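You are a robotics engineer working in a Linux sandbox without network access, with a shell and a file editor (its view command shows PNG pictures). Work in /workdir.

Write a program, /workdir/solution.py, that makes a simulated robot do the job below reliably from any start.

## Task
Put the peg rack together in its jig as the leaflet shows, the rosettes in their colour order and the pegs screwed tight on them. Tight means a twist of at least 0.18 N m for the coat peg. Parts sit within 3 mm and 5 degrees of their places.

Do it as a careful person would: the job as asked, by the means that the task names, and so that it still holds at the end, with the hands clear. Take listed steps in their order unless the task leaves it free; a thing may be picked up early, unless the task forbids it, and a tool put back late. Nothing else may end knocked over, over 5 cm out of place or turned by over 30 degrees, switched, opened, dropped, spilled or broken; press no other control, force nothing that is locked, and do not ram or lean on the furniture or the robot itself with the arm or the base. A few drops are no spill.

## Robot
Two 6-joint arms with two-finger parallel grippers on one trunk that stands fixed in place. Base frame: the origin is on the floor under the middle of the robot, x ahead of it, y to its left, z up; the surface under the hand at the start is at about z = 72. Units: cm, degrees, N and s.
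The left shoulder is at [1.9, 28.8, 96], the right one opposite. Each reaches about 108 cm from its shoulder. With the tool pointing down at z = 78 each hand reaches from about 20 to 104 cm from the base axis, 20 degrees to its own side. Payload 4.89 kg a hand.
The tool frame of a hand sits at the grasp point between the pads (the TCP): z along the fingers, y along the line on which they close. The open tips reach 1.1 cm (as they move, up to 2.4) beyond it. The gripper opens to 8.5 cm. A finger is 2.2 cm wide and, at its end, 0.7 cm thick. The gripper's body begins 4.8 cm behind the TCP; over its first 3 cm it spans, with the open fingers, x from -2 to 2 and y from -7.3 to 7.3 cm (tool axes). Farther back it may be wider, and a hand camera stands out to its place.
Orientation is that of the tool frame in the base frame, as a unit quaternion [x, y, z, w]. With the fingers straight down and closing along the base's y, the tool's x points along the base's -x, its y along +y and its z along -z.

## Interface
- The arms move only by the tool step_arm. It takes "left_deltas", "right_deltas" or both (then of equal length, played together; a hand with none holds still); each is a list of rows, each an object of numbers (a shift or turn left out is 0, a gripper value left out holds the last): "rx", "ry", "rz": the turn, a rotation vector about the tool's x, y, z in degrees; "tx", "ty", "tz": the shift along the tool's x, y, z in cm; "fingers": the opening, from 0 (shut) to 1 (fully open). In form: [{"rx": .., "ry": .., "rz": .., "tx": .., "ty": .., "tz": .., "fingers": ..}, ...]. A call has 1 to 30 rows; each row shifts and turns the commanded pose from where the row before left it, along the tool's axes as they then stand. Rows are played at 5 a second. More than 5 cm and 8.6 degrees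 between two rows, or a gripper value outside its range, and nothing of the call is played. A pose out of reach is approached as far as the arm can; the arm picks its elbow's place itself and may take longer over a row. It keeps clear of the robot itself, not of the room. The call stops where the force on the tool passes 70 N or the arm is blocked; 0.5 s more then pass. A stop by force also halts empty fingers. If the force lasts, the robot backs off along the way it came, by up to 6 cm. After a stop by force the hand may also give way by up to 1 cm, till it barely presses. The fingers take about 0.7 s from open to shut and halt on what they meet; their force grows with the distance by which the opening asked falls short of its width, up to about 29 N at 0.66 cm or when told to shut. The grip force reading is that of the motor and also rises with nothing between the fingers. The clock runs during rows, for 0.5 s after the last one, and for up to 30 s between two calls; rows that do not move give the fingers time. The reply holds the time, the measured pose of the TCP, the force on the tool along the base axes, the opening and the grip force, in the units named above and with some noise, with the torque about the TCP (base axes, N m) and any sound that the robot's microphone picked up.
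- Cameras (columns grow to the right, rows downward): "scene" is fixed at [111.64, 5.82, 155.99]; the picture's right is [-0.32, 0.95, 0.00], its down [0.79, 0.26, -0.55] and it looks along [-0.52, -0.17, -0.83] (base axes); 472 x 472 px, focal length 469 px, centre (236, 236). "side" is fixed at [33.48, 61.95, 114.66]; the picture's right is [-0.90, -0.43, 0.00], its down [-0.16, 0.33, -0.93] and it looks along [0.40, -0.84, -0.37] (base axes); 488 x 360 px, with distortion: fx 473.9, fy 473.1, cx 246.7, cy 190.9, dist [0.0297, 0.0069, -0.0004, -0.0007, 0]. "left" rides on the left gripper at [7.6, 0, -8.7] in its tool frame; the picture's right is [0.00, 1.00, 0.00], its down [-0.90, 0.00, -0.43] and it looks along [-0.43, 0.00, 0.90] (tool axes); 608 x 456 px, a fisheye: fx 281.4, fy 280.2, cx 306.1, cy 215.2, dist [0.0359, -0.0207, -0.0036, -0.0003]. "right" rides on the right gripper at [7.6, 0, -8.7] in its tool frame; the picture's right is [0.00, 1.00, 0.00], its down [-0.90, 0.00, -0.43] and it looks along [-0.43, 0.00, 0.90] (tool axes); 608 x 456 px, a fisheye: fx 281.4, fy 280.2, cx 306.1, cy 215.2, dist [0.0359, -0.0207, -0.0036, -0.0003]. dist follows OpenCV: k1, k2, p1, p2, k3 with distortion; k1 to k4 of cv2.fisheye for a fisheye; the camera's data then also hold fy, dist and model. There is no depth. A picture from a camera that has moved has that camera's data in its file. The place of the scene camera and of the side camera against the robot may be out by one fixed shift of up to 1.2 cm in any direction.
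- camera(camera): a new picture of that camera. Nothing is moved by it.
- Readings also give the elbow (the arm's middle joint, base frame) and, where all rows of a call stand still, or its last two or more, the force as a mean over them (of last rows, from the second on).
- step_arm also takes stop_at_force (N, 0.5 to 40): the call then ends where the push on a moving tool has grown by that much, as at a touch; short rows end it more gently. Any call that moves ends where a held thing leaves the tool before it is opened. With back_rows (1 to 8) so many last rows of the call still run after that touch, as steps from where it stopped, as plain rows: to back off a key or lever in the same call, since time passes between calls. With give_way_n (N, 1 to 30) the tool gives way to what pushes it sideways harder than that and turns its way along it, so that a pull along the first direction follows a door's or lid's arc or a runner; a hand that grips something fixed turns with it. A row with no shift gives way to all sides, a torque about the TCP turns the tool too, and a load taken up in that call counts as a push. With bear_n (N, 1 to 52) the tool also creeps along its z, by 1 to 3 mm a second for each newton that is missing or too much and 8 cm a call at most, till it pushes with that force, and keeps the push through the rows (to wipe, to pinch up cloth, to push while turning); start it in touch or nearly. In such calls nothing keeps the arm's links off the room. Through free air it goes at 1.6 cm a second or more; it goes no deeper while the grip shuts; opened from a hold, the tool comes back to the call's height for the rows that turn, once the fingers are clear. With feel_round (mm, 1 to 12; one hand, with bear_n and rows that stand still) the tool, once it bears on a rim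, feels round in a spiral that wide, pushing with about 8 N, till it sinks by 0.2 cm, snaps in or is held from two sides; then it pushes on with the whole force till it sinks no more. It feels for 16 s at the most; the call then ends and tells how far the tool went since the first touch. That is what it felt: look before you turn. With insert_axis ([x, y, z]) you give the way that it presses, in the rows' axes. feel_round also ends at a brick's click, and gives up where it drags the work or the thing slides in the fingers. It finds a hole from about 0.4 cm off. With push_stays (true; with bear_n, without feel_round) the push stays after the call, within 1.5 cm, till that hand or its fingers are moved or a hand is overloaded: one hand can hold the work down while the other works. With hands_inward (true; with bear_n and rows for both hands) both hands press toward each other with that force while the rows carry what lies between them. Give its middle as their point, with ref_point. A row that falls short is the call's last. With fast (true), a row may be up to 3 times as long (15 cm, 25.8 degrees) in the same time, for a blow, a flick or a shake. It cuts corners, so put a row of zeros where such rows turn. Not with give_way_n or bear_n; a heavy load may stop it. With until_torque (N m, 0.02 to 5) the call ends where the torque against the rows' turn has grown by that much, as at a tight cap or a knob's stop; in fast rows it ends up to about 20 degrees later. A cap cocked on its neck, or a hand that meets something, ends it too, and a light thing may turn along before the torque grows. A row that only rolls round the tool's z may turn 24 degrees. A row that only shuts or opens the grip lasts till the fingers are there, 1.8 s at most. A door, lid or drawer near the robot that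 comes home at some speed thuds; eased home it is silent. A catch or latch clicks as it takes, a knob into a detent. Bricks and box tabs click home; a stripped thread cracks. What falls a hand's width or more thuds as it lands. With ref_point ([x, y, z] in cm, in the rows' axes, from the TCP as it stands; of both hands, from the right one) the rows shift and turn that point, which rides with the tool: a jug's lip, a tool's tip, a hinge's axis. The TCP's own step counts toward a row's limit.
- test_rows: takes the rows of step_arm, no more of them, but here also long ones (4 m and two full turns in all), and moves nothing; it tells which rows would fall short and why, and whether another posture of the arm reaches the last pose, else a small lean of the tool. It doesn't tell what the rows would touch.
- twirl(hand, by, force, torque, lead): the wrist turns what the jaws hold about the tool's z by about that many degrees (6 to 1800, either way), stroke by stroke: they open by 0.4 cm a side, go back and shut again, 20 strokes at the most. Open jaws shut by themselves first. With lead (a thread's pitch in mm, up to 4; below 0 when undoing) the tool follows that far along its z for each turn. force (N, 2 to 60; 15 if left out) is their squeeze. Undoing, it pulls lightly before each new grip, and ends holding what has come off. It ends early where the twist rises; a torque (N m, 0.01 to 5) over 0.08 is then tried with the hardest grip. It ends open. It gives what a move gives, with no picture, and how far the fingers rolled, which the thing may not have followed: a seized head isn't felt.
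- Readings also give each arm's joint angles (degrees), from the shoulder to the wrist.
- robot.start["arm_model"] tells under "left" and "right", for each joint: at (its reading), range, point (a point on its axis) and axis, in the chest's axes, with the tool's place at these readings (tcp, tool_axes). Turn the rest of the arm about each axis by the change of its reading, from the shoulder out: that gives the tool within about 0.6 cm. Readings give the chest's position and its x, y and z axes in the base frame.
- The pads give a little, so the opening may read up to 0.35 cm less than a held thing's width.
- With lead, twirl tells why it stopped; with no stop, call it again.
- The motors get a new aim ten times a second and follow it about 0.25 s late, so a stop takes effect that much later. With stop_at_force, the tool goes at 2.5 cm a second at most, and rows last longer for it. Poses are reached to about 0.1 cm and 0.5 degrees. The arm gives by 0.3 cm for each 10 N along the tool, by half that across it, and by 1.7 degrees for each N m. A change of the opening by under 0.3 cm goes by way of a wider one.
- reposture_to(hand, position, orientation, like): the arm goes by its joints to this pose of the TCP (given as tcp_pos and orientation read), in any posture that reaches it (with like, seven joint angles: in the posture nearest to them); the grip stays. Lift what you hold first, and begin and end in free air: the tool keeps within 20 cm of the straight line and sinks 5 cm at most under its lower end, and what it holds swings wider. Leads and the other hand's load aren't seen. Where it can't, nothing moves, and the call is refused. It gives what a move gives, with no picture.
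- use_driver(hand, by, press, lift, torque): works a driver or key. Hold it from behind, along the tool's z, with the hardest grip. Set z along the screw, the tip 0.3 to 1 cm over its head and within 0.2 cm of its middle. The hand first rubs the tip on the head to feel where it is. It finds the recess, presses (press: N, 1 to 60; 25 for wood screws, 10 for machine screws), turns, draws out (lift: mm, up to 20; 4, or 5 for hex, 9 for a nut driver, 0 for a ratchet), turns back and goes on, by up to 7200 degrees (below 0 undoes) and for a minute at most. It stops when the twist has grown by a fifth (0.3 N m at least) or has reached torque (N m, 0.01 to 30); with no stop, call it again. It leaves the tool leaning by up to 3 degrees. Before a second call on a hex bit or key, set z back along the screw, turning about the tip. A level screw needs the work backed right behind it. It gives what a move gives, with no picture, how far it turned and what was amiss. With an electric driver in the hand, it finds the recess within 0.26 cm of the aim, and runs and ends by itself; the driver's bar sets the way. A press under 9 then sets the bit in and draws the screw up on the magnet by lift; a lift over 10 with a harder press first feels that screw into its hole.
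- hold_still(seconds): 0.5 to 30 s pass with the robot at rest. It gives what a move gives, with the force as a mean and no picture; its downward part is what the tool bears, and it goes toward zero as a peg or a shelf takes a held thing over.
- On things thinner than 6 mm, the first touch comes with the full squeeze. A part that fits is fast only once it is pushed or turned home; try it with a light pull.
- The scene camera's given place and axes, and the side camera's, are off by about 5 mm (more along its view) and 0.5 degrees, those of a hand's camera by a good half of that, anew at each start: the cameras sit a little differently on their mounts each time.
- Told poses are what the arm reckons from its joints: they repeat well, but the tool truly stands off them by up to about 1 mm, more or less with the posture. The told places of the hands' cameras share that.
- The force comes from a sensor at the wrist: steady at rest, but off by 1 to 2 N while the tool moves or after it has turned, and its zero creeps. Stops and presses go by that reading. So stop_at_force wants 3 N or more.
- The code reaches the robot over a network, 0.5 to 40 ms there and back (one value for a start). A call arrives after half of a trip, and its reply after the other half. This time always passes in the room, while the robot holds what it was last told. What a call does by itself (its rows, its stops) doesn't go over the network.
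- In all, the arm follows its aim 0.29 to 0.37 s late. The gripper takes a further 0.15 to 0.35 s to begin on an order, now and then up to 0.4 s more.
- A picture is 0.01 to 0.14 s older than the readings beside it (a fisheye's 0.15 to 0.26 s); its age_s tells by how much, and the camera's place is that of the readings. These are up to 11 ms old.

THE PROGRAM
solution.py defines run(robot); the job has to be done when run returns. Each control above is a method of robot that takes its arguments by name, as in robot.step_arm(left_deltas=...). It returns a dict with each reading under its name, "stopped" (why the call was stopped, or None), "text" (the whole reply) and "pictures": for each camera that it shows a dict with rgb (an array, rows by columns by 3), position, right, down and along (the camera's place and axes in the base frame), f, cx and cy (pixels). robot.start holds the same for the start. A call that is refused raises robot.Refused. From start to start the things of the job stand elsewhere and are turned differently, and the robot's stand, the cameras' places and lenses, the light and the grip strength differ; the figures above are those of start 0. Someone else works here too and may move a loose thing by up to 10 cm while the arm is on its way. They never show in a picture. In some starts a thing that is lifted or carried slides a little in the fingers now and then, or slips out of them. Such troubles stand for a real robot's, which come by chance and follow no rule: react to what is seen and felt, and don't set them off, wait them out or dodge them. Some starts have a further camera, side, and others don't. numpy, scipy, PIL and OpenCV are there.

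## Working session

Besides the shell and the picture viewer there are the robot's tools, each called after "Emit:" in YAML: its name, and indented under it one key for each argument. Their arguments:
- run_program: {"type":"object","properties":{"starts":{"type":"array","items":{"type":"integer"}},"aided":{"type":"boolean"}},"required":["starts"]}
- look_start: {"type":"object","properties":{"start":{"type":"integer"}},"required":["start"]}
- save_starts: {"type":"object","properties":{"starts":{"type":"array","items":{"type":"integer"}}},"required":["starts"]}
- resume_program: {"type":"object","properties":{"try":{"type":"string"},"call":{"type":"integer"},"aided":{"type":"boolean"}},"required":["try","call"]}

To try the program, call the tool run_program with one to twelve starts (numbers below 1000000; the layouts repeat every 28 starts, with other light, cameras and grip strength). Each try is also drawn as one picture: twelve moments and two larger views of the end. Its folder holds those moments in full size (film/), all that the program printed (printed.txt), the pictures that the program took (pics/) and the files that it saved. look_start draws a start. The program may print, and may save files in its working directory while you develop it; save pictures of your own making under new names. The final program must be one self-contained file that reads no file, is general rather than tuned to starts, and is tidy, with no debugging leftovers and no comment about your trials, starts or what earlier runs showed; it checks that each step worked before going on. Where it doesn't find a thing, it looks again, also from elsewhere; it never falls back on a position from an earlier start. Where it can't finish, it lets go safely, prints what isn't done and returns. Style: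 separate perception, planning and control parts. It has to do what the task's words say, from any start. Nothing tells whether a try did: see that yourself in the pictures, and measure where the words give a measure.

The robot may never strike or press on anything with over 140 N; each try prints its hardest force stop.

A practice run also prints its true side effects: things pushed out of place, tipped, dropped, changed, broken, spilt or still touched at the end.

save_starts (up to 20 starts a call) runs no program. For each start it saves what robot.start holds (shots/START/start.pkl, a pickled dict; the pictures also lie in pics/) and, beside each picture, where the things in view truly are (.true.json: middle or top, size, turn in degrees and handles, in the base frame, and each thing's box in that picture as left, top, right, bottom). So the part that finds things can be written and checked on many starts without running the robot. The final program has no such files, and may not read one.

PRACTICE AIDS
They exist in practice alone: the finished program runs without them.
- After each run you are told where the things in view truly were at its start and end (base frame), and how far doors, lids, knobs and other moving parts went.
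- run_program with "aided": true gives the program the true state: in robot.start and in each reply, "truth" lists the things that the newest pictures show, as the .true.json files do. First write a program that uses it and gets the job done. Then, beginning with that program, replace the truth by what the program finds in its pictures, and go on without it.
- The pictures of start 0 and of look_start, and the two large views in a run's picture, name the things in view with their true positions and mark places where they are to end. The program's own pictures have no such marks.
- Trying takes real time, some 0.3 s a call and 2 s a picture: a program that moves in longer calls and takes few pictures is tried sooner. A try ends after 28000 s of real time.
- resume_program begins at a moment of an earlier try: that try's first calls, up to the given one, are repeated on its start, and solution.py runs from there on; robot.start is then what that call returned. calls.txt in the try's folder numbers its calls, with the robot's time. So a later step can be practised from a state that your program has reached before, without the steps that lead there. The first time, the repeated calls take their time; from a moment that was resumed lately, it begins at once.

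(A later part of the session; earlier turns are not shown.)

Emit:
run_program:
  starts: [1043,1044,1045,1046,1047,1048,1049,1050]

```text
start 1043: the program ran to its end; ended at 706 s after 346 calls; force stops 0; side effects: none; picture: runs/038_start1043/film.png
truly, at the start (base frame, cm): red rosette middle [84.5, 34.0, 74.3], turned -90.0 degrees; yellow rosette middle [72.5, 34.0, 74.3], turned -90.0 degrees; green rosette middle [90.5, 34.0, 74.3], turned -90.0 degrees; blue rosette middle [78.5, 34.0, 74.3], turned -90.0 degrees; shelf bracket middle [71.5, 16.0, 76.5], turned -90.0 degrees; shelf bracket middle [71.5, 7.0, 76.5], turned -90.0 degrees; shelf bracket middle [71.5, -2.0, 76.5], turned -90.0 degrees; rack shelf middle [93.3, 7.0, 77.1], turned -90.0 degrees; coat peg middle [72.7, -12.9, 75.7], turned -164.0 degrees; coat peg middle [87.8, -15.8, 75.7], turned -175.0 degrees; coat peg middle [81.9, -19.9, 75.7], turned 46.0 degrees; coat peg middle [89.5, -22.1, 75.7], turned -151.0 degrees; rack back middle [83.5, 7.0, 74.7], turned -90.0 degrees; rack jig middle [81.5, 7.0, 73.3], turned -90.0 degrees
truly, at the end (base frame, cm): red rosette middle [80.8, 20.6, 75.1], turned -90.0 degrees; yellow rosette middle [80.7, 12.6, 75.1], turned -92.0 degrees; green rosette middle [80.8, 1.5, 75.1], turned -90.0 degrees; blue rosette middle [80.8, -6.4, 75.1], turned -89.0 degrees; shelf bracket middle [84.7, 25.0, 76.9], turned 0.0 degrees; shelf bracket middle [84.7, 7.1, 76.9], turned 0.0 degrees; shelf bracket middle [84.7, -10.9, 76.9], turned 1.0 degrees; rack shelf middle [87.6, 7.1, 77.5], turned -90.0 degrees; coat peg middle [80.7, 20.6, 78.3], turned -169.0 degrees; coat peg middle [80.7, 1.6, 78.3], turned 171.0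 degrees; coat peg middle [80.7, 12.6, 78.3], turned 32.0 degrees; coat peg middle [80.7, -6.4, 78.3], turned -168.0 degrees; sanding block middle [95.0, 46.5, 73.5], turned -2.0 degrees; small scrubbing brush middle [94.5, 54.3, 73.7], turned 2.0 degrees; rack back middle [83.5, 7.1, 74.7], turned -90.0 degrees; tin of wax middle [95.5, -43.0, 74.0], turned -90.0 degrees
truly, parts that move: mist button slides from 0 (shut) to 5 (open) mm: -0 at the start, -0 to -0 on the way, -0 at the end
A peg is screwed on with 0.22 N m.
A peg is screwed on with 0.26 N m.
A peg is screwed on with 0.26 N m.
A peg is screwed on with 0.24 N m.
The rack is assembled.

start 1044: the program ran to its end; ended at 602 s after 303 calls; force stops 0; side effects: none; picture: runs/038_start1044/film.png
truly, at the start (base frame, cm): red rosette middle [69.5, 24.0, 74.3], turned -90.0 degrees; yellow rosette middle [57.5, 24.0, 74.3], turned -90.0 degrees; green rosette middle [75.5, 24.0, 74.3], turned -90.0 degrees; blue rosette middle [63.5, 24.0, 74.3], turned -90.0 degrees; shelf bracket middle [56.5, 6.0, 76.5], turned -90.0 degrees; shelf bracket middle [56.5, -3.0, 76.5], turned -90.0 degrees; shelf bracket middle [56.5, -12.0, 76.5], turned -90.0 degrees; rack shelf middle [78.3, -3.0, 77.1], turned -90.0 degrees; coat peg middle [57.8, -22.4, 75.7], turned -147.0 degrees; coat peg middle [59.4, -30.9, 75.7], turned -105.0 degrees; coat peg middle [60.3, -36.0, 74.8], turned 26.0 degrees; coat peg middle [78.6, -27.7, 75.7], turned 21.0 degrees; tin of wax middle [80.5, -53.0, 74.0], turned -90.0 degrees; sanding block middle [80.0, 36.5, 73.5], turned -2.0 degrees; spray cleaner trigger middle [97.5, -55.0, 90.0], turned to -0.0 degrees (shut 0.0, open 20.0); small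 scrubbing brush middle [79.5, 44.3, 73.7], turned 2.0 degrees
truly, at the end (base frame, cm): red rosette middle [65.8, 10.6, 75.1], turned -89.0 degrees; yellow rosette middle [65.7, 2.6, 75.1], turned -90.0 degrees; green rosette middle [65.8, -8.4, 75.1], turned -89.0 degrees; blue rosette middle [65.7, -16.4, 75.1], turned -89.0 degrees; shelf bracket middle [69.8, 15.1, 76.9], turned 0.0 degrees; shelf bracket middle [69.8, -2.9, 76.9], turned 0.0 degrees; shelf bracket middle [69.8, -20.9, 76.9], turned 0.0 degrees; rack shelf middle [72.8, -2.9, 77.5], turned -90.0 degrees; coat peg middle [65.8, 10.6, 78.3], turned -164.0 degrees; coat peg middle [65.8, 2.6, 78.3], turned -72.0 degrees; coat peg middle [65.8, -8.4, 78.3], turned 12.0 degrees; coat peg middle [65.8, -16.4, 78.3], turned 65.0 degrees; sanding block middle [80.0, 36.5, 73.5], turned -2.0 degrees; small scrubbing brush middle [79.5, 44.3, 73.7], turned 2.0 degrees; tin of wax middle [80.5, -53.0, 74.0], turned -90.0 degrees; rack back middle [68.6, -2.9, 74.7], turned -90.0 degrees
truly, parts that move: spray cleaner trigger turns from 0 (shut) to 20 (open) degrees: -0 at the start, -0 to -0 on the way, -0 at the end; mist button slides from 0 (shut) to 5 (open) mm: -0 at the start, -0 to -0 on the way, -0 at the end
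A peg is screwed on with 0.28 N m.
A peg is screwed on with 0.28 N m.
A peg is screwed on with 0.28 N m.
A peg is screwed on with 0.28 N m.
The rack is assembled.

start 1045: the program ran to its end; ended at 757 s after 372 calls; force stops 0; side effects: none; picture: runs/038_start1045/film.png
truly, at the start (base frame, cm): red rosette middle [74.5, 29.0, 74.3], turned -90.0 degrees; yellow rosette middle [62.5, 29.0, 74.3], turned -90.0 degrees; green rosette middle [80.5, 29.0, 74.3], turned -90.0 degrees; blue rosette middle [68.5, 29.0, 74.3], turned -90.0 degrees; shelf bracket middle [61.5, 11.0, 76.5], turned -90.0 degrees; shelf bracket middle [61.5, 2.0, 76.5], turned -90.0 degrees; shelf bracket middle [61.5, -7.0, 76.5], turned -90.0 degrees; rack shelf middle [83.3, 2.0, 77.1], turned -90.0 degrees; coat peg middle [61.8, -32.9, 73.2], turned 6.0 degrees; coat peg middle [64.0, -15.9, 75.7], turned 10.0 degrees; coat peg middle [80.8, -21.6, 75.7], turned -180.0 degrees; coat peg middle [91.8, -22.1, 74.8], turned -19.0 degrees; sanding block middle [85.0, 41.5, 73.5], turned -2.0 degrees; rack back middle [73.5, 2.0, 74.7], turned -90.0 degrees; rack jig middle [71.5, 2.0, 73.3], turned -90.0 degrees; small scrubbing brush middle [84.5, 49.3, 73.7], turned 2.0 degrees
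truly, at the end (base frame, cm): red rosette middle [70.7, 15.4, 75.1], turned -90.0 degrees; yellow rosette middle [70.7, 7.4, 75.1], turned -90.0 degrees; green rosette middle [70.7, -3.6, 75.1], turned -90.0 degrees; blue rosette middle [70.7, -11.6, 75.1], turned -90.0 degrees; shelf bracket middle [74.7, 19.9, 76.9], turned 0.0 degrees; shelf bracket middle [74.7, -16.1, 76.9], turned 0.0 degrees; shelf bracket middle [74.7, 2.0, 76.9], turned 0.0 degrees; rack shelf middle [77.6, 2.0, 77.5], turned -90.0 degrees; coat peg middle [70.7, -11.6, 78.3], turned -130.0 degrees; coat peg middle [70.7, 15.4, 78.3], turned 29.0 degrees; coat peg middle [70.7, 7.4, 78.3], turned 135.0 degrees; coat peg middle [70.7, -3.6, 78.3], turned -33.0 degrees; sanding block middle [85.0, 41.5, 73.5], turned -2.0 degrees; small scrubbing brush middle [84.5, 49.3, 73.7], turned 2.0 degrees; tin of wax middle [85.5, -48.0, 74.0], turned -90.0 degrees; rack back middle [73.5, 1.9, 74.7], turned -90.0 degrees
A peg is screwed on with 0.22 N m.
A peg is screwed on with 0.18 N m.
A peg is screwed on with 0.20 N m.
A peg is screwed on with 0.22 N m.
The rack is assembled.

start 1046: the program ran to its end; ended at 634 s after 315 calls; force stops 0; side effects: none; picture: runs/038_start1046/film.png
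truly, at the start (base frame, cm): red rosette middle [69.5, 24.0, 74.3], turned -90.0 degrees; yellow rosette middle [57.5, 24.0, 74.3], turned -90.0 degrees; green rosette middle [75.5, 24.0, 74.3], turned -90.0 degrees; blue rosette middle [63.5, 24.0, 74.3], turned -90.0 degrees; shelf bracket middle [56.5, 6.0, 76.5], turned -90.0 degrees; shelf bracket middle [56.5, -3.0, 76.5], turned -90.0 degrees; shelf bracket middle [56.5, -12.0, 76.5], turned -90.0 degrees; rack shelf middle [78.3, -3.0, 77.1], turned -90.0 degrees; coat peg middle [71.5, -37.8, 73.2], turned 6.0 degrees; coat peg middle [61.2, -34.8, 75.7], turned 16.0 degrees; coat peg middle [57.6, -22.0, 75.7], turned 73.0 degrees; coat peg middle [79.0, -39.5, 74.8], turned 146.0 degrees; rack back middle [68.5, -3.0, 74.7], turned -90.0 degrees; polishing cloth middle [95.4, -33.9, 72.1], its own corners [[81.6, -38.0, 72.1], [82.0, -38.2, 72.3], [98.1, -20.3, 72.3], [98.0, -20.2, 72.1]], 52% lying open; rack jig middle [66.5, -3.0, 73.3], turned -90.0 degrees; tin of wax middle [80.5, -53.0, 74.0], turned -90.0 degrees
truly, at the end (base frame, cm): red rosette middle [65.7, 10.5, 75.1], turned -90.0 degrees; yellow rosette middle [65.8, 2.5, 75.1], turned -90.0 degrees; green rosette middle [65.7, -8.6, 75.1], turned -89.0 degrees; blue rosette middle [65.8, -16.6, 75.1], turned -90.0 degrees; shelf bracket middle [69.8, 15.0, 76.9], turned 0.0 degrees; shelf bracket middle [69.8, -21.0, 76.9], turned 0.0 degrees; shelf bracket middle [69.8, -3.0, 76.9], turned 0.0 degrees; rack shelf middle [72.7, -3.0, 77.5], turned -90.0 degrees; coat peg middle [65.8, -16.5, 78.3], turned -118.0 degrees; coat peg middle [65.8, 2.5, 78.3], turned 1.0 degrees; coat peg middle [65.8, 10.5, 78.3], turned 55.0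 degrees; coat peg middle [65.8, -8.5, 78.3], turned 135.0 degrees; sanding block middle [80.0, 36.5, 73.5], turned -2.0 degrees; small scrubbing brush middle [79.5, 44.3, 73.7], turned 2.0 degrees; tin of wax middle [80.5, -53.0, 74.0], turned -90.0 degrees; rack back middle [68.6, -3.0, 74.7], turned -90.0 degrees
truly, parts that move: mist button slides from 0 (shut) to 5 (open) mm: -0 at the start, -0 to -0 on the way, -0 at the end; spray cleaner trigger turns from 0 (shut) to 20 (open) degrees: -0 at the start, -0 to -0 on the way, -0 at the end
A peg is screwed on with 0.28 N m.
A peg is screwed on with 0.28 N m.
A peg is screwed on with 0.28 N m.
A peg is screwed on with 0.28 N m.
The rack is assembled.

start 1047: the program ran to its end; ended at 680 s after 331 calls; force stops 0; side effects: none; picture: runs/038_start1047/film.png
truly, at the start (base frame, cm): red rosette middle [69.5, 29.0, 74.3], turned -90.0 degrees; yellow rosette middle [57.5, 29.0, 74.3], turned -90.0 degrees; green rosette middle [75.5, 29.0, 74.3], turned -90.0 degrees; blue rosette middle [63.5, 29.0, 74.3], turned -90.0 degrees; shelf bracket middle [56.5, 11.0, 76.5], turned -90.0 degrees; shelf bracket middle [56.5, 2.0, 76.5], turned -90.0 degrees; shelf bracket middle [56.5, -7.0, 76.5], turned -90.0 degrees; rack shelf middle [78.3, 2.0, 77.1], turned -90.0 degrees; coat peg middle [75.9, -26.3, 75.7], turned -1.0 degrees; coat peg middle [59.2, -32.8, 73.2], turned 12.0 degrees; coat peg middle [65.3, -22.4, 75.7], turned -70.0 degrees; coat peg middle [78.4, -21.5, 75.7], turned -46.0 degrees; sanding block middle [80.0, 41.5, 73.5], turned -2.0 degrees; small scrubbing brush middle [79.5, 49.3, 73.7], turned 2.0 degrees; rack back middle [68.5, 2.0, 74.7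], turned -90.0 degrees; rack leaflet middle [90.9, 8.2, 86.2], turned -86.0 degrees
truly, at the end (base frame, cm): red rosette middle [65.7, 15.5, 75.1], turned -90.0 degrees; yellow rosette middle [65.7, 7.5, 75.1], turned -90.0 degrees; green rosette middle [65.7, -3.6, 75.1], turned -90.0 degrees; blue rosette middle [65.8, -11.5, 75.1], turned -89.0 degrees; shelf bracket middle [69.7, 20.0, 76.9], turned 0.0 degrees; shelf bracket middle [69.8, -16.0, 76.9], turned 0.0 degrees; shelf bracket middle [69.7, 2.0, 76.9], turned 0.0 degrees; rack shelf middle [72.7, 2.0, 77.5], turned -90.0 degrees; coat peg middle [65.7, 7.5, 78.3], turned -48.0 degrees; coat peg middle [65.7, -11.5, 78.3], turned -42.0 degrees; coat peg middle [65.7, 15.5, 78.3], turned -87.0 degrees; coat peg middle [65.7, -3.5, 78.3], turned -135.0 degrees; sanding block middle [80.0, 41.5, 73.5], turned -2.0 degrees; small scrubbing brush middle [79.5, 49.3, 73.7], turned 2.0 degrees; rack back middle [68.5, 2.0, 74.7], turned -90.0 degrees; tin of wax middle [80.5, -48.0, 74.0], turned -90.0 degrees
A peg is screwed on with 0.26 N m.
A peg is screwed on with 0.24 N m.
A peg is screwed on with 0.26 N m.
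A peg is screwed on with 0.26 N m.
The rack is assembled.

start 1048: the program ran to its end; ended at 644 s after 316 calls; force stops 0; side effects: none; picture: runs/038_start1048/film.png
truly, at the start (base frame, cm): red rosette middle [64.5, 29.0, 74.3], turned -90.0 degrees; yellow rosette middle [52.5, 29.0, 74.3], turned -90.0 degrees; green rosette middle [70.5, 29.0, 74.3], turned -90.0 degrees; blue rosette middle [58.5, 29.0, 74.3], turned -90.0 degrees; shelf bracket middle [51.5, 11.0, 76.5], turned -90.0 degrees; shelf bracket middle [51.5, 2.0, 76.5], turned -90.0 degrees; shelf bracket middle [51.5, -7.0, 76.5], turned -90.0 degrees; rack shelf middle [73.3, 2.0, 77.1], turned -90.0 degrees; coat peg middle [44.9, -32.6, 73.2], turned 0.0 degrees; coat peg middle [51.4, -19.8, 75.7], turned -100.0 degrees; coat peg middle [47.1, 0.2, 74.8], turned 81.0 degrees; coat peg middle [72.4, -29.3, 75.7], turned -154.0 degrees; sanding block middle [75.0, 41.5, 73.5], turned -2.0 degrees; rack back middle [63.5, 2.0, 74.7], turned -90.0 degrees; rack jig middle [61.5, 2.0, 73.3], turned -90.0 degrees; rack leaflet middle [85.0, 8.0, 86.2], turned -90.0 degrees
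truly, at the end (base frame, cm): red rosette middle [60.7, 15.5, 75.1], turned -90.0 degrees; yellow rosette middle [60.7, 7.5, 75.1], turned -90.0 degrees; green rosette middle [60.7, -3.5, 75.1], turned -90.0 degrees; blue rosette middle [60.8, -11.4, 75.1], turned -91.0 degrees; shelf bracket middle [64.7, 20.0, 76.9], turned 0.0 degrees; shelf bracket middle [64.7, -15.9, 76.9], turned 1.0 degrees; shelf bracket middle [64.7, 2.1, 76.9], turned 0.0 degrees; rack shelf middle [67.7, 2.0, 77.5], turned -90.0 degrees; coat peg middle [60.7, -11.5, 78.3], turned -35.0 degrees; coat peg middle [60.7, 7.5, 78.3], turned -112.0 degrees; coat peg middle [60.7, 15.5, 78.3], turned 65.0 degrees; coat peg middle [60.7, -3.5, 78.3], turned -170.0 degrees; sanding block middle [75.0, 41.5, 73.5], turned -2.0 degrees; small scrubbing brush middle [74.5, 49.3, 73.7], turned 2.0 degrees; tin of wax middle [75.5, -48.0, 74.0], turned -90.0 degrees; rack back middle [63.5, 2.0, 74.7], turned -90.0 degrees
A peg is screwed on with 0.28 N m.
A peg is screwed on with 0.28 N m.
A peg is screwed on with 0.28 N m.
A peg is screwed on with 0.28 N m.
The rack is assembled.

start 1049: the program ran to its end; ended at 842 s after 423 calls; force stops 0; side effects: none; picture: runs/038_start1049/film.png
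truly, at the start (base frame, cm): red rosette middle [84.5, 24.0, 74.3], turned -90.0 degrees; yellow rosette middle [72.5, 24.0, 74.3], turned -90.0 degrees; green rosette middle [90.5, 24.0, 74.3], turned -90.0 degrees; blue rosette middle [78.5, 24.0, 74.3], turned -90.0 degrees; shelf bracket middle [71.5, 6.0, 76.5], turned -90.0 degrees; shelf bracket middle [71.5, -3.0, 76.5], turned -90.0 degrees; shelf bracket middle [71.5, -12.0, 76.5], turned -90.0 degrees; rack shelf middle [93.3, -3.0, 77.1], turned -90.0 degrees; coat peg middle [71.3, -33.4, 75.7], turned -14.0 degrees; coat peg middle [72.8, -25.3, 75.7], turned 80.0 degrees; coat peg middle [95.6, -37.9, 73.2], turned 1.0 degrees; coat peg middle [94.0, -27.4, 75.7], turned 143.0 degrees; rack jig middle [81.5, -3.0, 73.3], turned -90.0 degrees; rack back middle [83.5, -3.0, 74.7], turned -90.0 degrees; sanding block middle [95.0, 36.5, 73.5], turned -2.0 degrees; small scrubbing brush middle [94.5, 44.3, 73.7], turned 2.0 degrees
truly, at the end (base frame, cm): red rosette middle [78.6, 10.6, 75.1], turned -91.0 degrees; yellow rosette middle [78.4, 2.6, 75.1], turned -91.0 degrees; green rosette middle [78.2, -8.4, 75.1], turned -91.0 degrees; blue rosette middle [78.0, -16.4, 75.1], turned -91.0 degrees; shelf bracket middle [82.6, 15.0, 76.9], turned -1.0 degrees; shelf bracket middle [82.2, -3.0, 76.9], turned -1.0 degrees; shelf bracket middle [81.9, -21.0, 76.9], turned -1.0 degrees; rack shelf middle [85.2, -3.1, 77.5], turned -91.0 degrees; coat peg middle [78.4, 2.6, 78.3], turned -36.0 degrees; coat peg middle [78.6, 10.6, 78.3], turned 66.0 degrees; coat peg middle [78.0, -16.4, 78.3], turned 161.0 degrees; coat peg middle [78.2, -8.4, 78.3], turned -173.0 degrees; sanding block middle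 [95.0, 36.5, 73.5], turned -2.0 degrees; small scrubbing brush middle [94.5, 44.3, 73.7], turned 2.0 degrees; rack jig middle [79.0, -2.9, 73.3], turned -91.0 degrees; rack back middle [81.1, -3.0, 74.7], turned -91.0 degrees
truly, parts that move: mist button slides from 0 (shut) to 5 (open) mm: -0 at the start, -0 to -0 on the way, -0 at the end
A peg is screwed on with 0.28 N m.
A peg is screwed on with 0.24 N m.
A peg is screwed on with 0.26 N m.
A peg is screwed on with 0.28 N m.
Trouble: the rack is not where it was.
The rack is assembled.

start 1050: the program ran to its end; ended at 673 s after 328 calls; force stops 0; side effects: none; picture: runs/038_start1050/film.png
truly, at the start (base frame, cm): red rosette middle [74.5, 39.0, 74.3], turned -90.0 degrees; yellow rosette middle [62.5, 39.0, 74.3], turned -90.0 degrees; green rosette middle [80.5, 39.0, 74.3], turned -90.0 degrees; blue rosette middle [68.5, 39.0, 74.3], turned -90.0 degrees; shelf bracket middle [61.5, 21.0, 76.5], turned -90.0 degrees; shelf bracket middle [61.5, 12.0, 76.5], turned -90.0 degrees; shelf bracket middle [61.5, 3.0, 76.5], turned -90.0 degrees; rack shelf middle [83.3, 12.0, 77.1], turned -90.0 degrees; coat peg middle [82.5, -15.2, 75.7], turned -14.0 degrees; coat peg middle [72.5, -16.6, 75.7], turned 10.0 degrees; coat peg middle [58.3, 4.7, 75.7], turned 4.0 degrees; coat peg middle [82.1, -23.8, 74.8], turned -85.0 degrees; sanding block middle [85.0, 51.5, 73.5], turned -2.0 degrees; small scrubbing brush middle [84.5, 59.3, 73.7], turned 2.0 degrees; sponge middle [84.5, 67.2, 73.6]; rack back middle [73.5, 12.0, 74.7], turned -90.0 degrees
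truly, at the end (base frame, cm): red rosette middle [70.7, 25.6, 75.1], turned -90.0 degrees; yellow rosette middle [70.7, 17.5, 75.1], turned -92.0 degrees; green rosette middle [70.7, 6.5, 75.1], turned -90.0 degrees; blue rosette middle [70.7, -1.4, 75.1], turned -90.0 degrees; shelf bracket middle [74.7, 30.1, 76.9], turned 0.0 degrees; shelf bracket middle [74.7, -5.9, 76.9], turned 0.0 degrees; shelf bracket middle [74.7, 12.1, 76.9], turned 0.0 degrees; rack shelf middle [77.6, 12.1, 77.5], turned -90.0 degrees; coat peg middle [70.7, 17.6, 78.3], turned -29.0 degrees; coat peg middle [70.7, 25.6, 78.3], turned -7.0 degrees; coat peg middle [70.7, -1.4, 78.3], turned -14.0 degrees; coat peg middle [70.7, 6.6, 78.3], turned -103.0 degrees; sanding block middle [85.0, 51.5, 73.5], turned -2.0 degrees; small scrubbing brush middle [84.5, 59.3, 73.7], turned 2.0 degrees; rack back middle [73.5, 12.1, 74.7], turned -90.0 degrees; tin of wax middle [85.5, -38.0, 74.0], turned -90.0 degrees
truly, parts that move: spray cleaner trigger turns from 0 (shut) to 20 (open) degrees: -0 at the start, -0 to -0 on the way, -0 at the end
A peg is screwed on with 0.22 N m.
A peg is screwed on with 0.26 N m.
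A peg is screwed on with 0.24 N m.
A peg is screwed on with 0.24 N m.
The rack is assembled.
```

```bash
cd /workdir && ls runs | tail -12 && ls runs/038_start1049 && cat runs/038_start1049/printed.txt && wc -l runs/038_start1049/calls.txt && cmp solution.py tmp/solution_v038.py && echo same
```

```text
037_start1038
037_start1039
037_start1053
037_start1056
038_start1043
038_start1044
038_start1045
038_start1046
038_start1047
038_start1048
038_start1049
038_start1050
calls.txt
film
film.png
pics
printed.txt
solution.py
A peg is screwed on with 0.28 N m.
A peg is screwed on with 0.24 N m.
A peg is screwed on with 0.26 N m.
A peg is screwed on with 0.28 N m.
Trouble: the rack is not where it was.
The rack is assembled.
423 runs/038_start1049/calls.txt
same
```

```bash
cd /workdir && cut -c1-170 runs/038_start1049/calls.txt | tail -130; ls runs/038_start1049/pics | grep png | tail -40 | tr '\n' ' '
```

```text
294 609.6 s step_arm
295 611.5 s step_arm
296 614.9 s step_arm
297 619.0 s step_arm
298 620.7 s step_arm
299 624.1 s step_arm
300 628.2 s step_arm
301 630.0 s step_arm
302 633.5 s step_arm
303 634.9 s step_arm
304 636.8 s step_arm
305 639.9 s step_arm
306 642.8 s step_arm
307 642.8 s camera
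308 649.3 s step_arm
309 651.4 s step_arm
310 651.4 s camera
311 652.5 s step_arm
312 654.7 s step_arm
313 656.0 s step_arm
314 657.2 s step_arm
315 662.3 s step_arm
316 664.4 s step_arm
317 664.4 s camera
318 664.5 s camera
319 665.7 s step_arm
320 667.3 s step_arm
321 669.0 s step_arm
322 671.4 s step_arm
323 671.4 s camera
324 671.5 s camera
325 674.5 s step_arm
326 680.2 s step_arm
327 680.2 s camera
328 681.2 s step_arm
329 683.5 s step_arm
330 684.9 s step_arm
331 686.2 s step_arm
332 689.6 s step_arm
333 691.7 s step_arm
334 691.7 s camera
335 691.8 s camera
336 693.2 s step_arm
337 694.9 s step_arm
338 696.5 s step_arm
339 705.1 s step_arm
340 707.6 s step_arm
341 707.6 s camera
342 707.7 s camera
343 709.8 s step_arm
344 713.2 s step_arm
345 713.3 s camera
346 714.2 s step_arm
347 716.5 s step_arm
348 718.0 s step_arm
349 719.2 s step_arm
350 724.3 s step_arm
351 726.6 s step_arm
352 726.6 s camera
353 726.7 s camera
354 728.0 s step_arm
355 729.6 s step_arm
356 731.2 s step_arm
357 733.9 s step_arm
358 733.9 s camera
359 734.0 s camera
360 737.9 s step_arm
361 741.3 s step_arm
362 741.4 s camera
363 742.4 s step_arm
364 744.6 s step_arm
365 745.9 s step_arm
366 747.1 s step_arm
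367 748.6 s step_arm
368 750.1 s step_arm
369 750.1 s camera
370 750.2 s camera
371 751.6 s step_arm
372 752.9 s step_arm
373 752.9 s camera
374 754.5 s step_arm
375 755.8 s step_arm
376 759.3 s step_arm
377 759.3 s camera
378 759.4 s camera
379 762.5 s step_arm
380 762.5 s camera
381 762.5 s camera
382 765.6 s step_arm
383 765.6 s camera
384 765.6 s camera
385 768.8 s step_arm
386 768.8 s camera
387 768.8 s camera
388 771.9 s step_arm
389 771.9 s camera
390 771.9 s camera
391 797.0 s step_arm
392 797.0 s camera
393 797.1 s camera
394 799.3 s step_arm
395 799.3 s camera
396 799.4 s camera
397 801.8 s step_arm
398 801.8 s camera
399 801.9 s camera
400 804.3 s step_arm
401 804.3 s camera
402 804.4 s camera
403 806.5 s step_arm
404 806.5 s camera
405 806.6 s camera
406 819.2 s step_arm
407 822.7 s step_arm
408 822.7 s camera
409 823.7 s step_arm
410 825.9 s step_arm
411 827.4 s step_arm
412 828.6 s step_arm
413 830.1 s step_arm
414 831.6 s step_arm
415 831.6 s camera
416 831.7 s camera
417 832.9 s step_arm
418 834.5 s step_arm
419 836.1 s step_arm
420 838.6 s step_arm
421 838.6 s camera
422 838.7 s camera
423 842.3 s step_arm
365_right.png 369_right.png 376_right.png 377_left.png 383_right.png 384_left.png 388_right.png 395_right.png 396_left.png 401_right.png 402_left.png 405_right.png 412_right.png 413_left.png 417_right.png 421_left.png 422_right.png 424_left.png 425_right.png 427_left.png 428_right.png 430_left.png 431_right.png 433_left.png 434_right.png 437_left.png 438_right.png 440_left.png 441_right.png 443_left.png 444_right.png 446_left.png 447_right.png 449_left.png 450_right.png 453_right.png 460_right.png 461_left.png 466_right.png 467_left.png 
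```

```bash
cd /workdir && wc -l src/*.py && cat src/f_job.py
```

```text
  277 src/a_model.py
  188 src/b_view.py
  461 src/c_find.py
  385 src/d_plan.py
  191 src/e_control.py
  506 src/f_job.py
   41 src/z_dev.py
 2049 total


# ======================================================================================
# The job
# ======================================================================================

# Where the left hand looks from (x, y, z and yaw in the rack's frame); the right one mirrors it.
SURVEYS = (
    [(-9, 30, 17, 0), (0, 22, 15, 80), (8, 29, 17, 0), (0, 19, 15, -80), (-8, 14, 19, 0)],
    [(-14, 13, 15, 0), (-13, 24, 14, -40), (-2, 40, 20, 0), (9, 22, 20, -40), (3, 13, 16, 0)])
ROUND_A_SPOT = ((-6, 0), (3, 7), (3, -7))
RACK_IN_DOUBT = 3  # after so many views in a row that it does not fit, the rack is sought anew
NEAR_THE_JIG = box(-23, 26, -50, 44, -5, 10)
OUTSKIRTS = ((-8, -55, 0), (-10, 52, 0))  # the free table on either side of the jig


@dataclass(eq=False)
class Place:
    """Where a part belongs."""
    shape: Shape
    colour: str
    pose: np.ndarray
    entry: float  # how far it sinks between meeting its stud or slot and coming to rest
    part: Part = None
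    twist: float = 0.0

    @property
    def filled(self):
        return self.part is not None and self.part.fitted and self.holds(self.part.pose)

    @property
    def done(self):
        return self.filled and (self.shape is not PEG or self.twist >= TIGHT)

    def suits(self, part):
        return (part.shape, part.colour) == (self.shape, self.colour)

    def holds(self, pose):
        """Whether a part at this pose sits here, as far as pictures tell; a peg may be loose."""
        off = inverse(self.pose) @ pose
        turned_by = tilt_of(off) if self.shape.round else angle_of(off)
        apart = np.linalg.norm(self.shape.middle(pose) - self.shape.middle(self.pose))
        most_apart, most_turned = (1.0, 15) if self.shape is PEG else (0.4, 6)
        return apart < most_apart and turned_by < most_turned

    def receive(self, part):
        self.part, part.pose, part.fitted = part, self.pose, True


def rack_places(rack, colours):
    """The places of the parts, in the order of the leaflet's steps."""
    rosettes = [Place(ROSETTE, colour, rack @ shift(STUD_X, y), STUD_TOP)
                for colour, y in zip(colours, STUD_YS)]
    bare_stud = STUD_TOP - ROSETTE.height - THREAD
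    pegs = [Place(PEG, "peg", rack @ shift(STUD_X, y, ROSETTE.height), bare_stud) for y in STUD_YS]
    brackets = [Place(BRACKET, "ply", rack @ shift(BRACKET_X, y, -TAB), TAB) for y in BRACKET_YS]
    shelf = Place(SHELF, "wood", rack @ shift(SHELF_X, 0, -TAB), TAB)
    return rosettes[::-1] + pegs + brackets + [shelf]


class Job:
    """Looks, plans and acts in turn until every place is filled."""

    def __init__(self, robot):
        self.body = Body(robot)
        self.arms = self.body.arms
        self.bench = Bench(None)
        self.planner = Planner({hand: arm.chain for hand, arm in self.arms.items()}, self.bench)
        self.places = []
        self.misfits = 0

    # ---------------------------------------------------------------- moving about

    def other(self, arm):
        return next(other for other in self.arms.values() if other is not arm)

    def travel(self, ends, opening=None):
        """Takes each arm in `ends` to its pose by a clear way; empty fingers open as asked."""
        for _ in range(3):
            rows = {}
            for arm, end in ends.items():
                way = self.planner.route(arm.hand, arm.pose, end, max(arm.width, opening or 0),
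                                         arm.load, 3.0 if arm.load else 4.0)
                rows[arm.hand] = arm.rows(way) + [dict(row) for row in STILL]
                if opening is not None:
                    rows[arm.hand][0].update(fingers_row(opening))
            if self.body.play(rows):
                raise Trouble("an arm was stopped on its way")
            ends = {arm: end for arm, end in ends.items() if distance(arm.pose, end) > 0.6
                    or angle_of(inverse(end) @ arm.pose) > 2}
            if not ends:
                return
            note("fell short", [six(inverse(end) @ arm.pose) for arm, end in ends.items()])
        raise Trouble("an arm did not get to where it was sent")

    def make_room(self, arm, poses):
        """Sends the other arm to where it is out of the way of these poses."""
        other = self.other(arm)
        self.travel({other: self.planner.standby(other.hand, [arm.pose, *poses])}, FULL_OPENING)

    # ---------------------------------------------------------------- looking

    def snap(self, arm):
        view = self.body.view(arm.hand)
        tones = (self.bench.wood_tone(view), arm.wood, np.median(view.tones, (0, 1)))
        view.wood = arm.wood = next(tone for tone in tones if tone is not None)
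        return view

    def look(self, arm):
        """A new view, aligned with the rack by the edges of the back and the jig."""
        view = self.snap(arm)
        _, rack, support = fit_jig([view], self.bench, np.zeros(6), (0.1, 0.1, 0, 0, 0, 0.12))
        arm.drift = self.bench.rack @ inverse(rack) if support > 0.3 else shift()
        self.misfits = 0 if support > 0.3 else self.misfits + 1
        view.pose = arm.drift @ view.pose
        arm.check_load()
        note("look", arm.hand, support, six(inverse(rack) @ self.bench.rack)[[0, 1, 5]], view=view, job=self)
        if self.misfits >= RACK_IN_DOUBT:
            raise Trouble("the rack is not where it was")
        return view

    def survey(self, stations, look):
        """Both hands look from several places; returns each arm's views."""
        views = {arm: [] for arm in self.arms.values()}
        for x, y, z, yaw in stations:
            self.travel({self.arms[hand]: self.planner.viewpoint(hand, x, side * y, z, side * yaw)
                         for hand, side in SIDES.items()}, FULL_OPENING)
            for arm in views:
                views[arm].append(look(arm))
        return views

    def find_rack(self):
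        """Finds the rack, and how the hands' cameras sit; returns the views taken for it."""
        views = [self.body.view(*named) for named in self.body.robot.start["pictures"].items()]
        for stations in (SURVEYS[0], SURVEYS[0], SURVEYS[0] + SURVEYS[1]):
            self.bench.rack = find_jig(views)
            if self.bench.rack is None:
                for hand, arm in self.arms.items():
                    arm.glide(shift(0, 6 * SIDES[hand], 3) @ arm.pose)
                views = [self.body.view(camera) for camera in ("scene", *SIDES)]
                continue
            taken = self.survey(stations, self.snap)
            views = [view for own in taken.values() for view in own]
            if self.calibrate(taken):
                self.feel_height()
                self.calibrate(taken)
                return views
        raise Trouble("the jig is not to be seen")

    def calibrate(self, views):
        """Fits the cameras' mounts and the rack's pose to each arm's views; True if they fit."""
        spreads = (0.35, 0.35, 0.35, 0.5, 0.5, 0.5), (0.8, 0.8, 0, 0, 0, 1.2)
        fits = {arm: fit_jig(own, self.bench, *spreads) for arm, own in views.items()}
        (_, one, support), (_, two, also) = fits.values()
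        note("calibrate", *[(six(m), six(r), round(s, 2)) for m, r, s in fits.values()])
        if min(support, also) < 0.4 or distance(one, two) > 0.5:
            return False
        for arm, (mount, _, _) in fits.items():
            arm.mount = arm.mount @ mount
        apart = inverse(one) @ two
        self.bench.rack = one @ nudge(np.r_[apart[:3, 3], turn_vector(apart)] / 2)
        return True

    def follow_rack(self):
        """Finds the rack anew if it has been shifted; the parts have mostly gone with it."""
        if self.misfits < RACK_IN_DOUBT:
            return
        old, taken = self.bench.rack, self.survey(SURVEYS[0], self.snap)
        rough = find_jig([view for own in taken.values() for view in own])
        if rough is not None:
            self.bench.rack = shift(z=old[2, 3] - rough[2, 3]) @ rough
        if not self.calibrate(taken):
            self.bench.rack = old
            raise Trouble("the back is not to be seen in its jig")
        self.misfits = 0
        for thing in self.places + self.bench.parts:
            if thing.pose is not None and thing.shape is not LEAFLET:
                thing.pose = self.bench.rack @ inverse(old) @ thing.pose

    def feel_height(self):
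        """Corrects the rack's height by a light touch of shut fingers on the back."""
        spots = {hand: self.bench.rack @ shift(1.5, 14 * side, tip_reach(0)) @ DOWN
                 for hand, side in SIDES.items()}
        risk, hand = min((self.planner.risk(hand, shift(z=2) @ spot, 0), hand)
                         for hand, spot in spots.items())
        if risk == np.inf:
            raise Trouble("the rack is out of reach")
        arm, touch = self.arms[hand], spots[hand]
        self.travel({arm: shift(z=12) @ touch}, 0)
        arm.glide(shift(z=2.5) @ touch)
        if not arm.feel(shift(z=-2.5) @ touch, 0.3):
            raise Trouble("the back is not where it was seen")
        note("height", arm.pose[2, 3] - touch[2, 3])
        self.bench.rack = shift(z=arm.pose[2, 3] - touch[2, 3]) @ self.bench.rack
        arm.glide(shift(z=12) @ touch, 4.0)

    def missing(self):
        return [part for part in self.bench.parts if part.pose is None]

    def review(self, views):
        """Forgets the places of parts that the views show to be there no longer.

        Of the fitted parts, only a bracket can be knocked out of its place.
        """
        for part in self.bench.parts:
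            if (part.pose is not None and (part.shape is BRACKET or part in self.bench.loose())
                    and sum(is_gone(part, view, self.bench) for view in views) > len(views) / 3):
                part.lose()

    def find_in_slots(self, views):
        """Sees whether a missing bracket or shelf sits in one of the open slots."""
        for place, part in itertools.product(self.places, self.missing()):
            if place.suits(part) and not (place.filled or part.fitted or part.shape.round):
                pose, support = fit_placed(part, place.pose, views, self.bench)
                note("in slot?", part, support, six(inverse(place.pose) @ pose))
                if (support or 0) > 1.15 * CLEARLY_SEEN[part.shape] and place.holds(pose):
                    place.receive(part)

    def find_missing(self, views, area):
        self.find_in_slots(views)
        for (shape, _), group in itertools.groupby(self.missing(), lambda p: (p.shape, p.colour)):
            parts = list(group)
            if shape is LEAFLET:
                parts[0].pose = find_leaflet(views, self.bench)
            elif shape is SHELF:
                find_shelf(parts[0], views, self.bench)
            else:
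                find_parts(parts, views, self.bench, area)

    def search_round(self, spot, height):
        """Looks for the missing parts near a spot, from three sides."""
        x, y, _ = apply(inverse(self.bench.rack), spot)
        arm = self.arms["left" if spot[1] > 0 else "right"]
        stations = [self.planner.viewpoint(arm.hand, x + dx, y + dy, height)
                    for dx, dy in ROUND_A_SPOT]
        self.make_room(arm, stations)
        views = []
        for station in stations:
            self.travel({arm: station}, FULL_OPENING)
            views.append(self.look(arm))
        self.review(views)
        self.find_missing(views, drum(17, -5, 10, x, y).moved(self.bench.rack))

    def follow_clues(self):
        """Looks wherever a small part was last seen, and again from nearer if that leaves doubt."""
        for height in (14, 12, 10):
            for part in self.missing():
                spot, part.last_seen = part.last_seen, None
                if part.pose is None and spot is not None and part.shape is not SHELF:
                    self.search_round(spot, height)
        for part in self.bench.parts:
            part.last_seen = None

    def search(self, wanted):
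        """Looks for lost parts and for the wanted ones; returns the wanted ones that are there."""
        lost = [part for part in self.missing() if part.last_seen is not None]
        self.follow_clues()
        for stations in SURVEYS[::-1]:
            if any(part.pose is None for part in lost) or all(part.pose is None for part in wanted):
                views = [view for own in self.survey(stations, self.look).values() for view in own]
                self.find_missing(views, NEAR_THE_JIG.moved(self.bench.rack))
                self.follow_clues()
        for spot in apply(self.bench.rack, OUTSKIRTS):  # a round part may roll that far
            if wanted and all(part.pose is None and part.shape.round for part in wanted):
                self.search_round(spot, 14)
                self.follow_clues()
        return [part for part in wanted if part.pose is not None and not part.fitted]

    def read_leaflet(self, leaflet):
        """The rosettes' colours from left to right, as the leaflet shows them."""
        arm = self.arms["left"]
        for back, aside in ((9, 0), (7, 3), (12, -3)):
            x, y, z = apply(inverse(self.bench.rack) @ leaflet.pose, SHEET_ROSETTES.mean(0))
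            station = self.planner.viewpoint(arm.hand, x - back, y + aside, z + 7, pitch=40)
            self.make_room(arm, [upright(station @ DOWN) @ DOWN])
            self.travel({arm: station}, FULL_OPENING)
            view = self.snap(arm)
            pose, support = fit_outline(LEAFLET, "paper", leaflet.pose, [view], [],
                                        (0.4, 0.4, 0, 0, 0, 1))
            note("sheet", support, six(inverse(leaflet.pose) @ pose), view=view, job=self)
            fits = (support or 0) > CLEARLY_SEEN[LEAFLET]
            order = read_colour_order(view, pose if fits else leaflet.pose)
            if order:
                return order
            found = find_leaflet([view], self.bench)
            leaflet.pose = leaflet.pose if found is None else found
        raise Trouble("the colour order cannot be read from the leaflet")

    def measure_grip(self, arm):
        """Sees from both hands how the held part sits in the fingers; returns how far it slid."""
        part, other = arm.load, self.other(arm)
        self.travel({other: self.planner.lookout(other.hand, arm.pose, arm.width, part)})
        views = [self.look(arm), self.look(other)]
        pose, support = fit_held(part, arm.pose, views, self.bench)
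        if not part.confirm(support):
            raise Trouble(f"the {part} does not show in the fingers as it should")
        slides = apply(pose, part.shape.skin) - apply(part.pose, part.shape.skin)
        part.pose, arm.grip = pose, inverse(pose) @ arm.pose
        return np.linalg.norm(slides, axis=1).max()

    # ---------------------------------------------------------------- assembling

    def approach(self, arm, transfer):
        """Goes over a part, and takes a close look at whether it is still where it was seen."""
        part = transfer.part
        tool = part.pose @ transfer.grip
        self.make_room(arm, [tool, transfer.goal @ transfer.grip])
        self.travel({arm: backed_off(tool, HOVER)}, transfer.width + FINGER_ROOM)
        view = self.look(arm)
        pose, support = refit(part, part.pose, [view], self.bench, 0.2)
        if (support or 0) < FAINTLY_SEEN:
            views = [view, self.look(self.other(arm))]
            pose, support = refit(part, part.pose, views, self.bench, 0.2)
        note("relook", part, support, six(inverse(part.pose) @ pose))
        if not part.confirm(support) or distance(pose, part.pose) > 0.6:
            part.lose()
        else:
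            part.pose = pose
        self.review([view])
        for lost in self.missing():
            if lost.last_seen is not None:
                raise Trouble(f"the {lost} is not where it was")

    def bring(self, arm, goal, entry):
        """Carries the held part to just over its goal, allowing for any slide in the fingers."""
        part = arm.load
        beside_brackets = shift(x=1.6 if part.shape is SHELF else 0)
        entering = shift(z=max(entry / 2, part.shape.drop + 0.5)) @ goal
        for _ in range(3):
            self.travel({arm: shift(z=entry + 1.6) @ goal @ beside_brackets @ arm.grip})
            slid = self.measure_grip(arm)
            if not self.planner.possible(arm.hand, entering @ arm.grip, arm.width, part):
                raise Trouble(f"the {part} has slid too far in the fingers")
            if slid < 0.4:
                break

    def set_down(self, arm, spot):
        """Puts the held part on a free spot, or in its groove, and sees where it comes to rest."""
        part, entry = arm.load, 0.0 if arm.load.shape.round else 1.7
        self.bring(arm, spot, entry)
        if entry:
            arm.seat(spot, entry)
        else:
            arm.glide(shift(z=1.0) @ spot @ arm.grip, 1.0)
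            arm.feel(shift(z=-0.8) @ spot @ arm.grip, 0.2)
        arm.release()
        part.pose, support = refit(part, spot, [self.look(arm)], self.bench, 0.3)
        note("set down", support, six(inverse(spot) @ part.pose))
        if (support or 0) < 0.25:
            part.lose()

    def insert(self, arm, place, goal):
        """Puts the held part in its place, and checks the result."""
        part = arm.load
        rest = shift(z=THREAD if part.shape is PEG else 0) @ goal
        for _ in range(3):
            self.bring(arm, rest, place.entry)
            if arm.seat(rest, place.entry):
                break
            arm.glide(shift(z=place.entry + 1.6 - arm.height_over(rest)) @ arm.pose)
        else:
            self.misfits = RACK_IN_DOUBT
            raise Trouble(f"the {part} does not go into its place")
        if part.shape is PEG:
            self.screw_on(arm, part, place)
            return
        arm.release()
        views = [self.look(arm), self.look(self.other(arm))]
        part.pose, support = fit_placed(part, place.pose, views, self.bench)
        note("placed", part, support, six(inverse(place.pose) @ part.pose))
        if part.confirm(support) and place.holds(part.pose):
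            place.receive(part)
        else:
            part.lose()
        self.review(views[:1])

    def screw_on(self, arm, peg, place):
        """With the fingers round a peg that stands on its stud, screws it tight."""
        peg.lose()  # until it binds, it may still come off
        place.twist = arm.screw(place.pose)
        place.receive(peg)
        print(f"A peg is screwed on with {place.twist:.2f} N m." if place.done
              else "A peg is on its stud, but does not get tight.")
        self.review([self.look(arm)])

    def advance(self, place, parts):
        """Takes the next step toward filling a place with one of these parts."""
        part = next((part for part in parts if place.holds(part.pose)), None)
        if part and part.shape is not PEG:
            place.receive(part)
            return
        transfer = self.planner.next_transfer([part] if part else parts, place.pose)
        if transfer is None:
            for part in parts:
                part.lose()
            raise Trouble(f"there is no way to take hold of a {part}")
        note("==== transfer", transfer.part, self.planner.cost, transfer.hand, transfer.final, six(inverse(self.bench.rack) @ transfer.part.pose @ transfer.grip @ DOWN), six(inverse(self.bench.rack) @ transfer.goal @ transfer.grip @ DOWN))
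        arm = self.arms[transfer.hand]
        self.approach(arm, transfer)
        if part:
            arm.feel(part.pose @ transfer.grip, 0.5)
            self.screw_on(arm, part, place)
            return
        self.planner.failed.append(transfer.part.pose @ transfer.grip)
        arm.grasp(transfer.part, transfer.grip, transfer.width)
        self.planner.failed.pop()
        arm.lift()
        if transfer.final:
            self.insert(arm, place, transfer.goal)
        else:
            self.set_down(arm, transfer.goal)

    def put_aside(self, arm):
        """Sets down what the arm holds: on a free spot if it gets to one, else where it is."""
        part = arm.load
        tool = self.planner.refuge(arm.hand, part, arm.grip, arm.width)
        if tool is not None:
            with suppress(Trouble):
                self.make_room(arm, [arm.pose, tool])
                self.travel({arm: shift(z=3) @ tool})
        if arm.load:
            to_table = self.bench.rack[2, 3] + TABLE_Z - 0.5 - part.middle[2]
            arm.feel(shift(z=to_table) @ arm.pose, 0.3)
            arm.release()
            part.lose()

    def let_go(self):
        """Empties the hands, and lifts them if they are down among the parts."""
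        for arm in self.arms.values():
            if arm.load:
                self.put_aside(arm)
            low = self.bench.rack[2, 3] + 10 - arm.pose[2, 3]
            if low > 1:
                arm.set_fingers(arm.width + 0.8)
                arm.glide(backed_off(arm.pose, low))

    def fill(self, place):
        """Works at a place until its part sits in it, starting over after any trouble."""
        vain_searches = 0
        for _ in range(12):
            try:
                self.let_go()
                self.follow_rack()
                parts = self.search([part for part in self.bench.loose() if place.suits(part)])
                if parts and not place.filled:
                    self.advance(place, parts)
                vain_searches += not parts
            except Trouble as trouble:
                print(f"Trouble: {trouble}.")
                note("trouble", str(trouble), job=self)
            if place.filled:
                return
            if vain_searches == 2:
                raise Trouble(f"the {place.shape.name} could not be found")
        raise Trouble(f"the {place.shape.name} could not be fitted")

    def take_stock(self):
        """Finds the rack and the parts round it; returns the leaflet."""
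        views = self.find_rack()
        leaflet = Part(LEAFLET, "paper")
        self.bench.parts += [Part(SHELF, "wood"), leaflet]
        self.bench.parts += [Part(BRACKET, "ply") for _ in BRACKET_YS]
        self.bench.parts += [Part(PEG, "peg") for _ in STUD_YS]
        self.bench.parts += [Part(ROSETTE, hue) for hue in HUES]
        self.find_missing(views, NEAR_THE_JIG.moved(self.bench.rack))
        return leaflet

    def assemble(self):
        leaflet = self.take_stock()
        if not self.search([leaflet]):
            raise Trouble("the leaflet is not to be seen")
        for part in self.missing():
            self.search([part])
        self.places = rack_places(self.bench.rack, self.read_leaflet(leaflet))
        for _ in range(2 * len(self.places)):
            place = next((place for place in self.places if not place.filled), None)
            if place is None:
                return
            self.fill(place)

    def withdraw(self):
        """Ends with empty hands, well clear of the rack."""
        if self.bench.rack is not None:
            self.let_go()
            self.travel({self.arms[hand]: self.planner.viewpoint(hand, -14, 30 * side, 22)
                         for hand, side in SIDES.items()}, FULL_OPENING)
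            note("end", job=self)

    def report(self):
        undone = [str(Part(place.shape, place.colour)) for place in self.places if not place.done]
        if not self.places:
            print("Not done: no part is fitted.")
        elif undone:
            print("Not done: " + ", ".join(undone) + ".")
        else:
            print("The rack is assembled.")


def run(robot):
    job = Job(robot)
    for stage in (job.assemble, job.withdraw):
        try:
            stage()
        except (Trouble, robot.Refused) as trouble:
            print(f"Giving up: {trouble}.")
    job.report()
```

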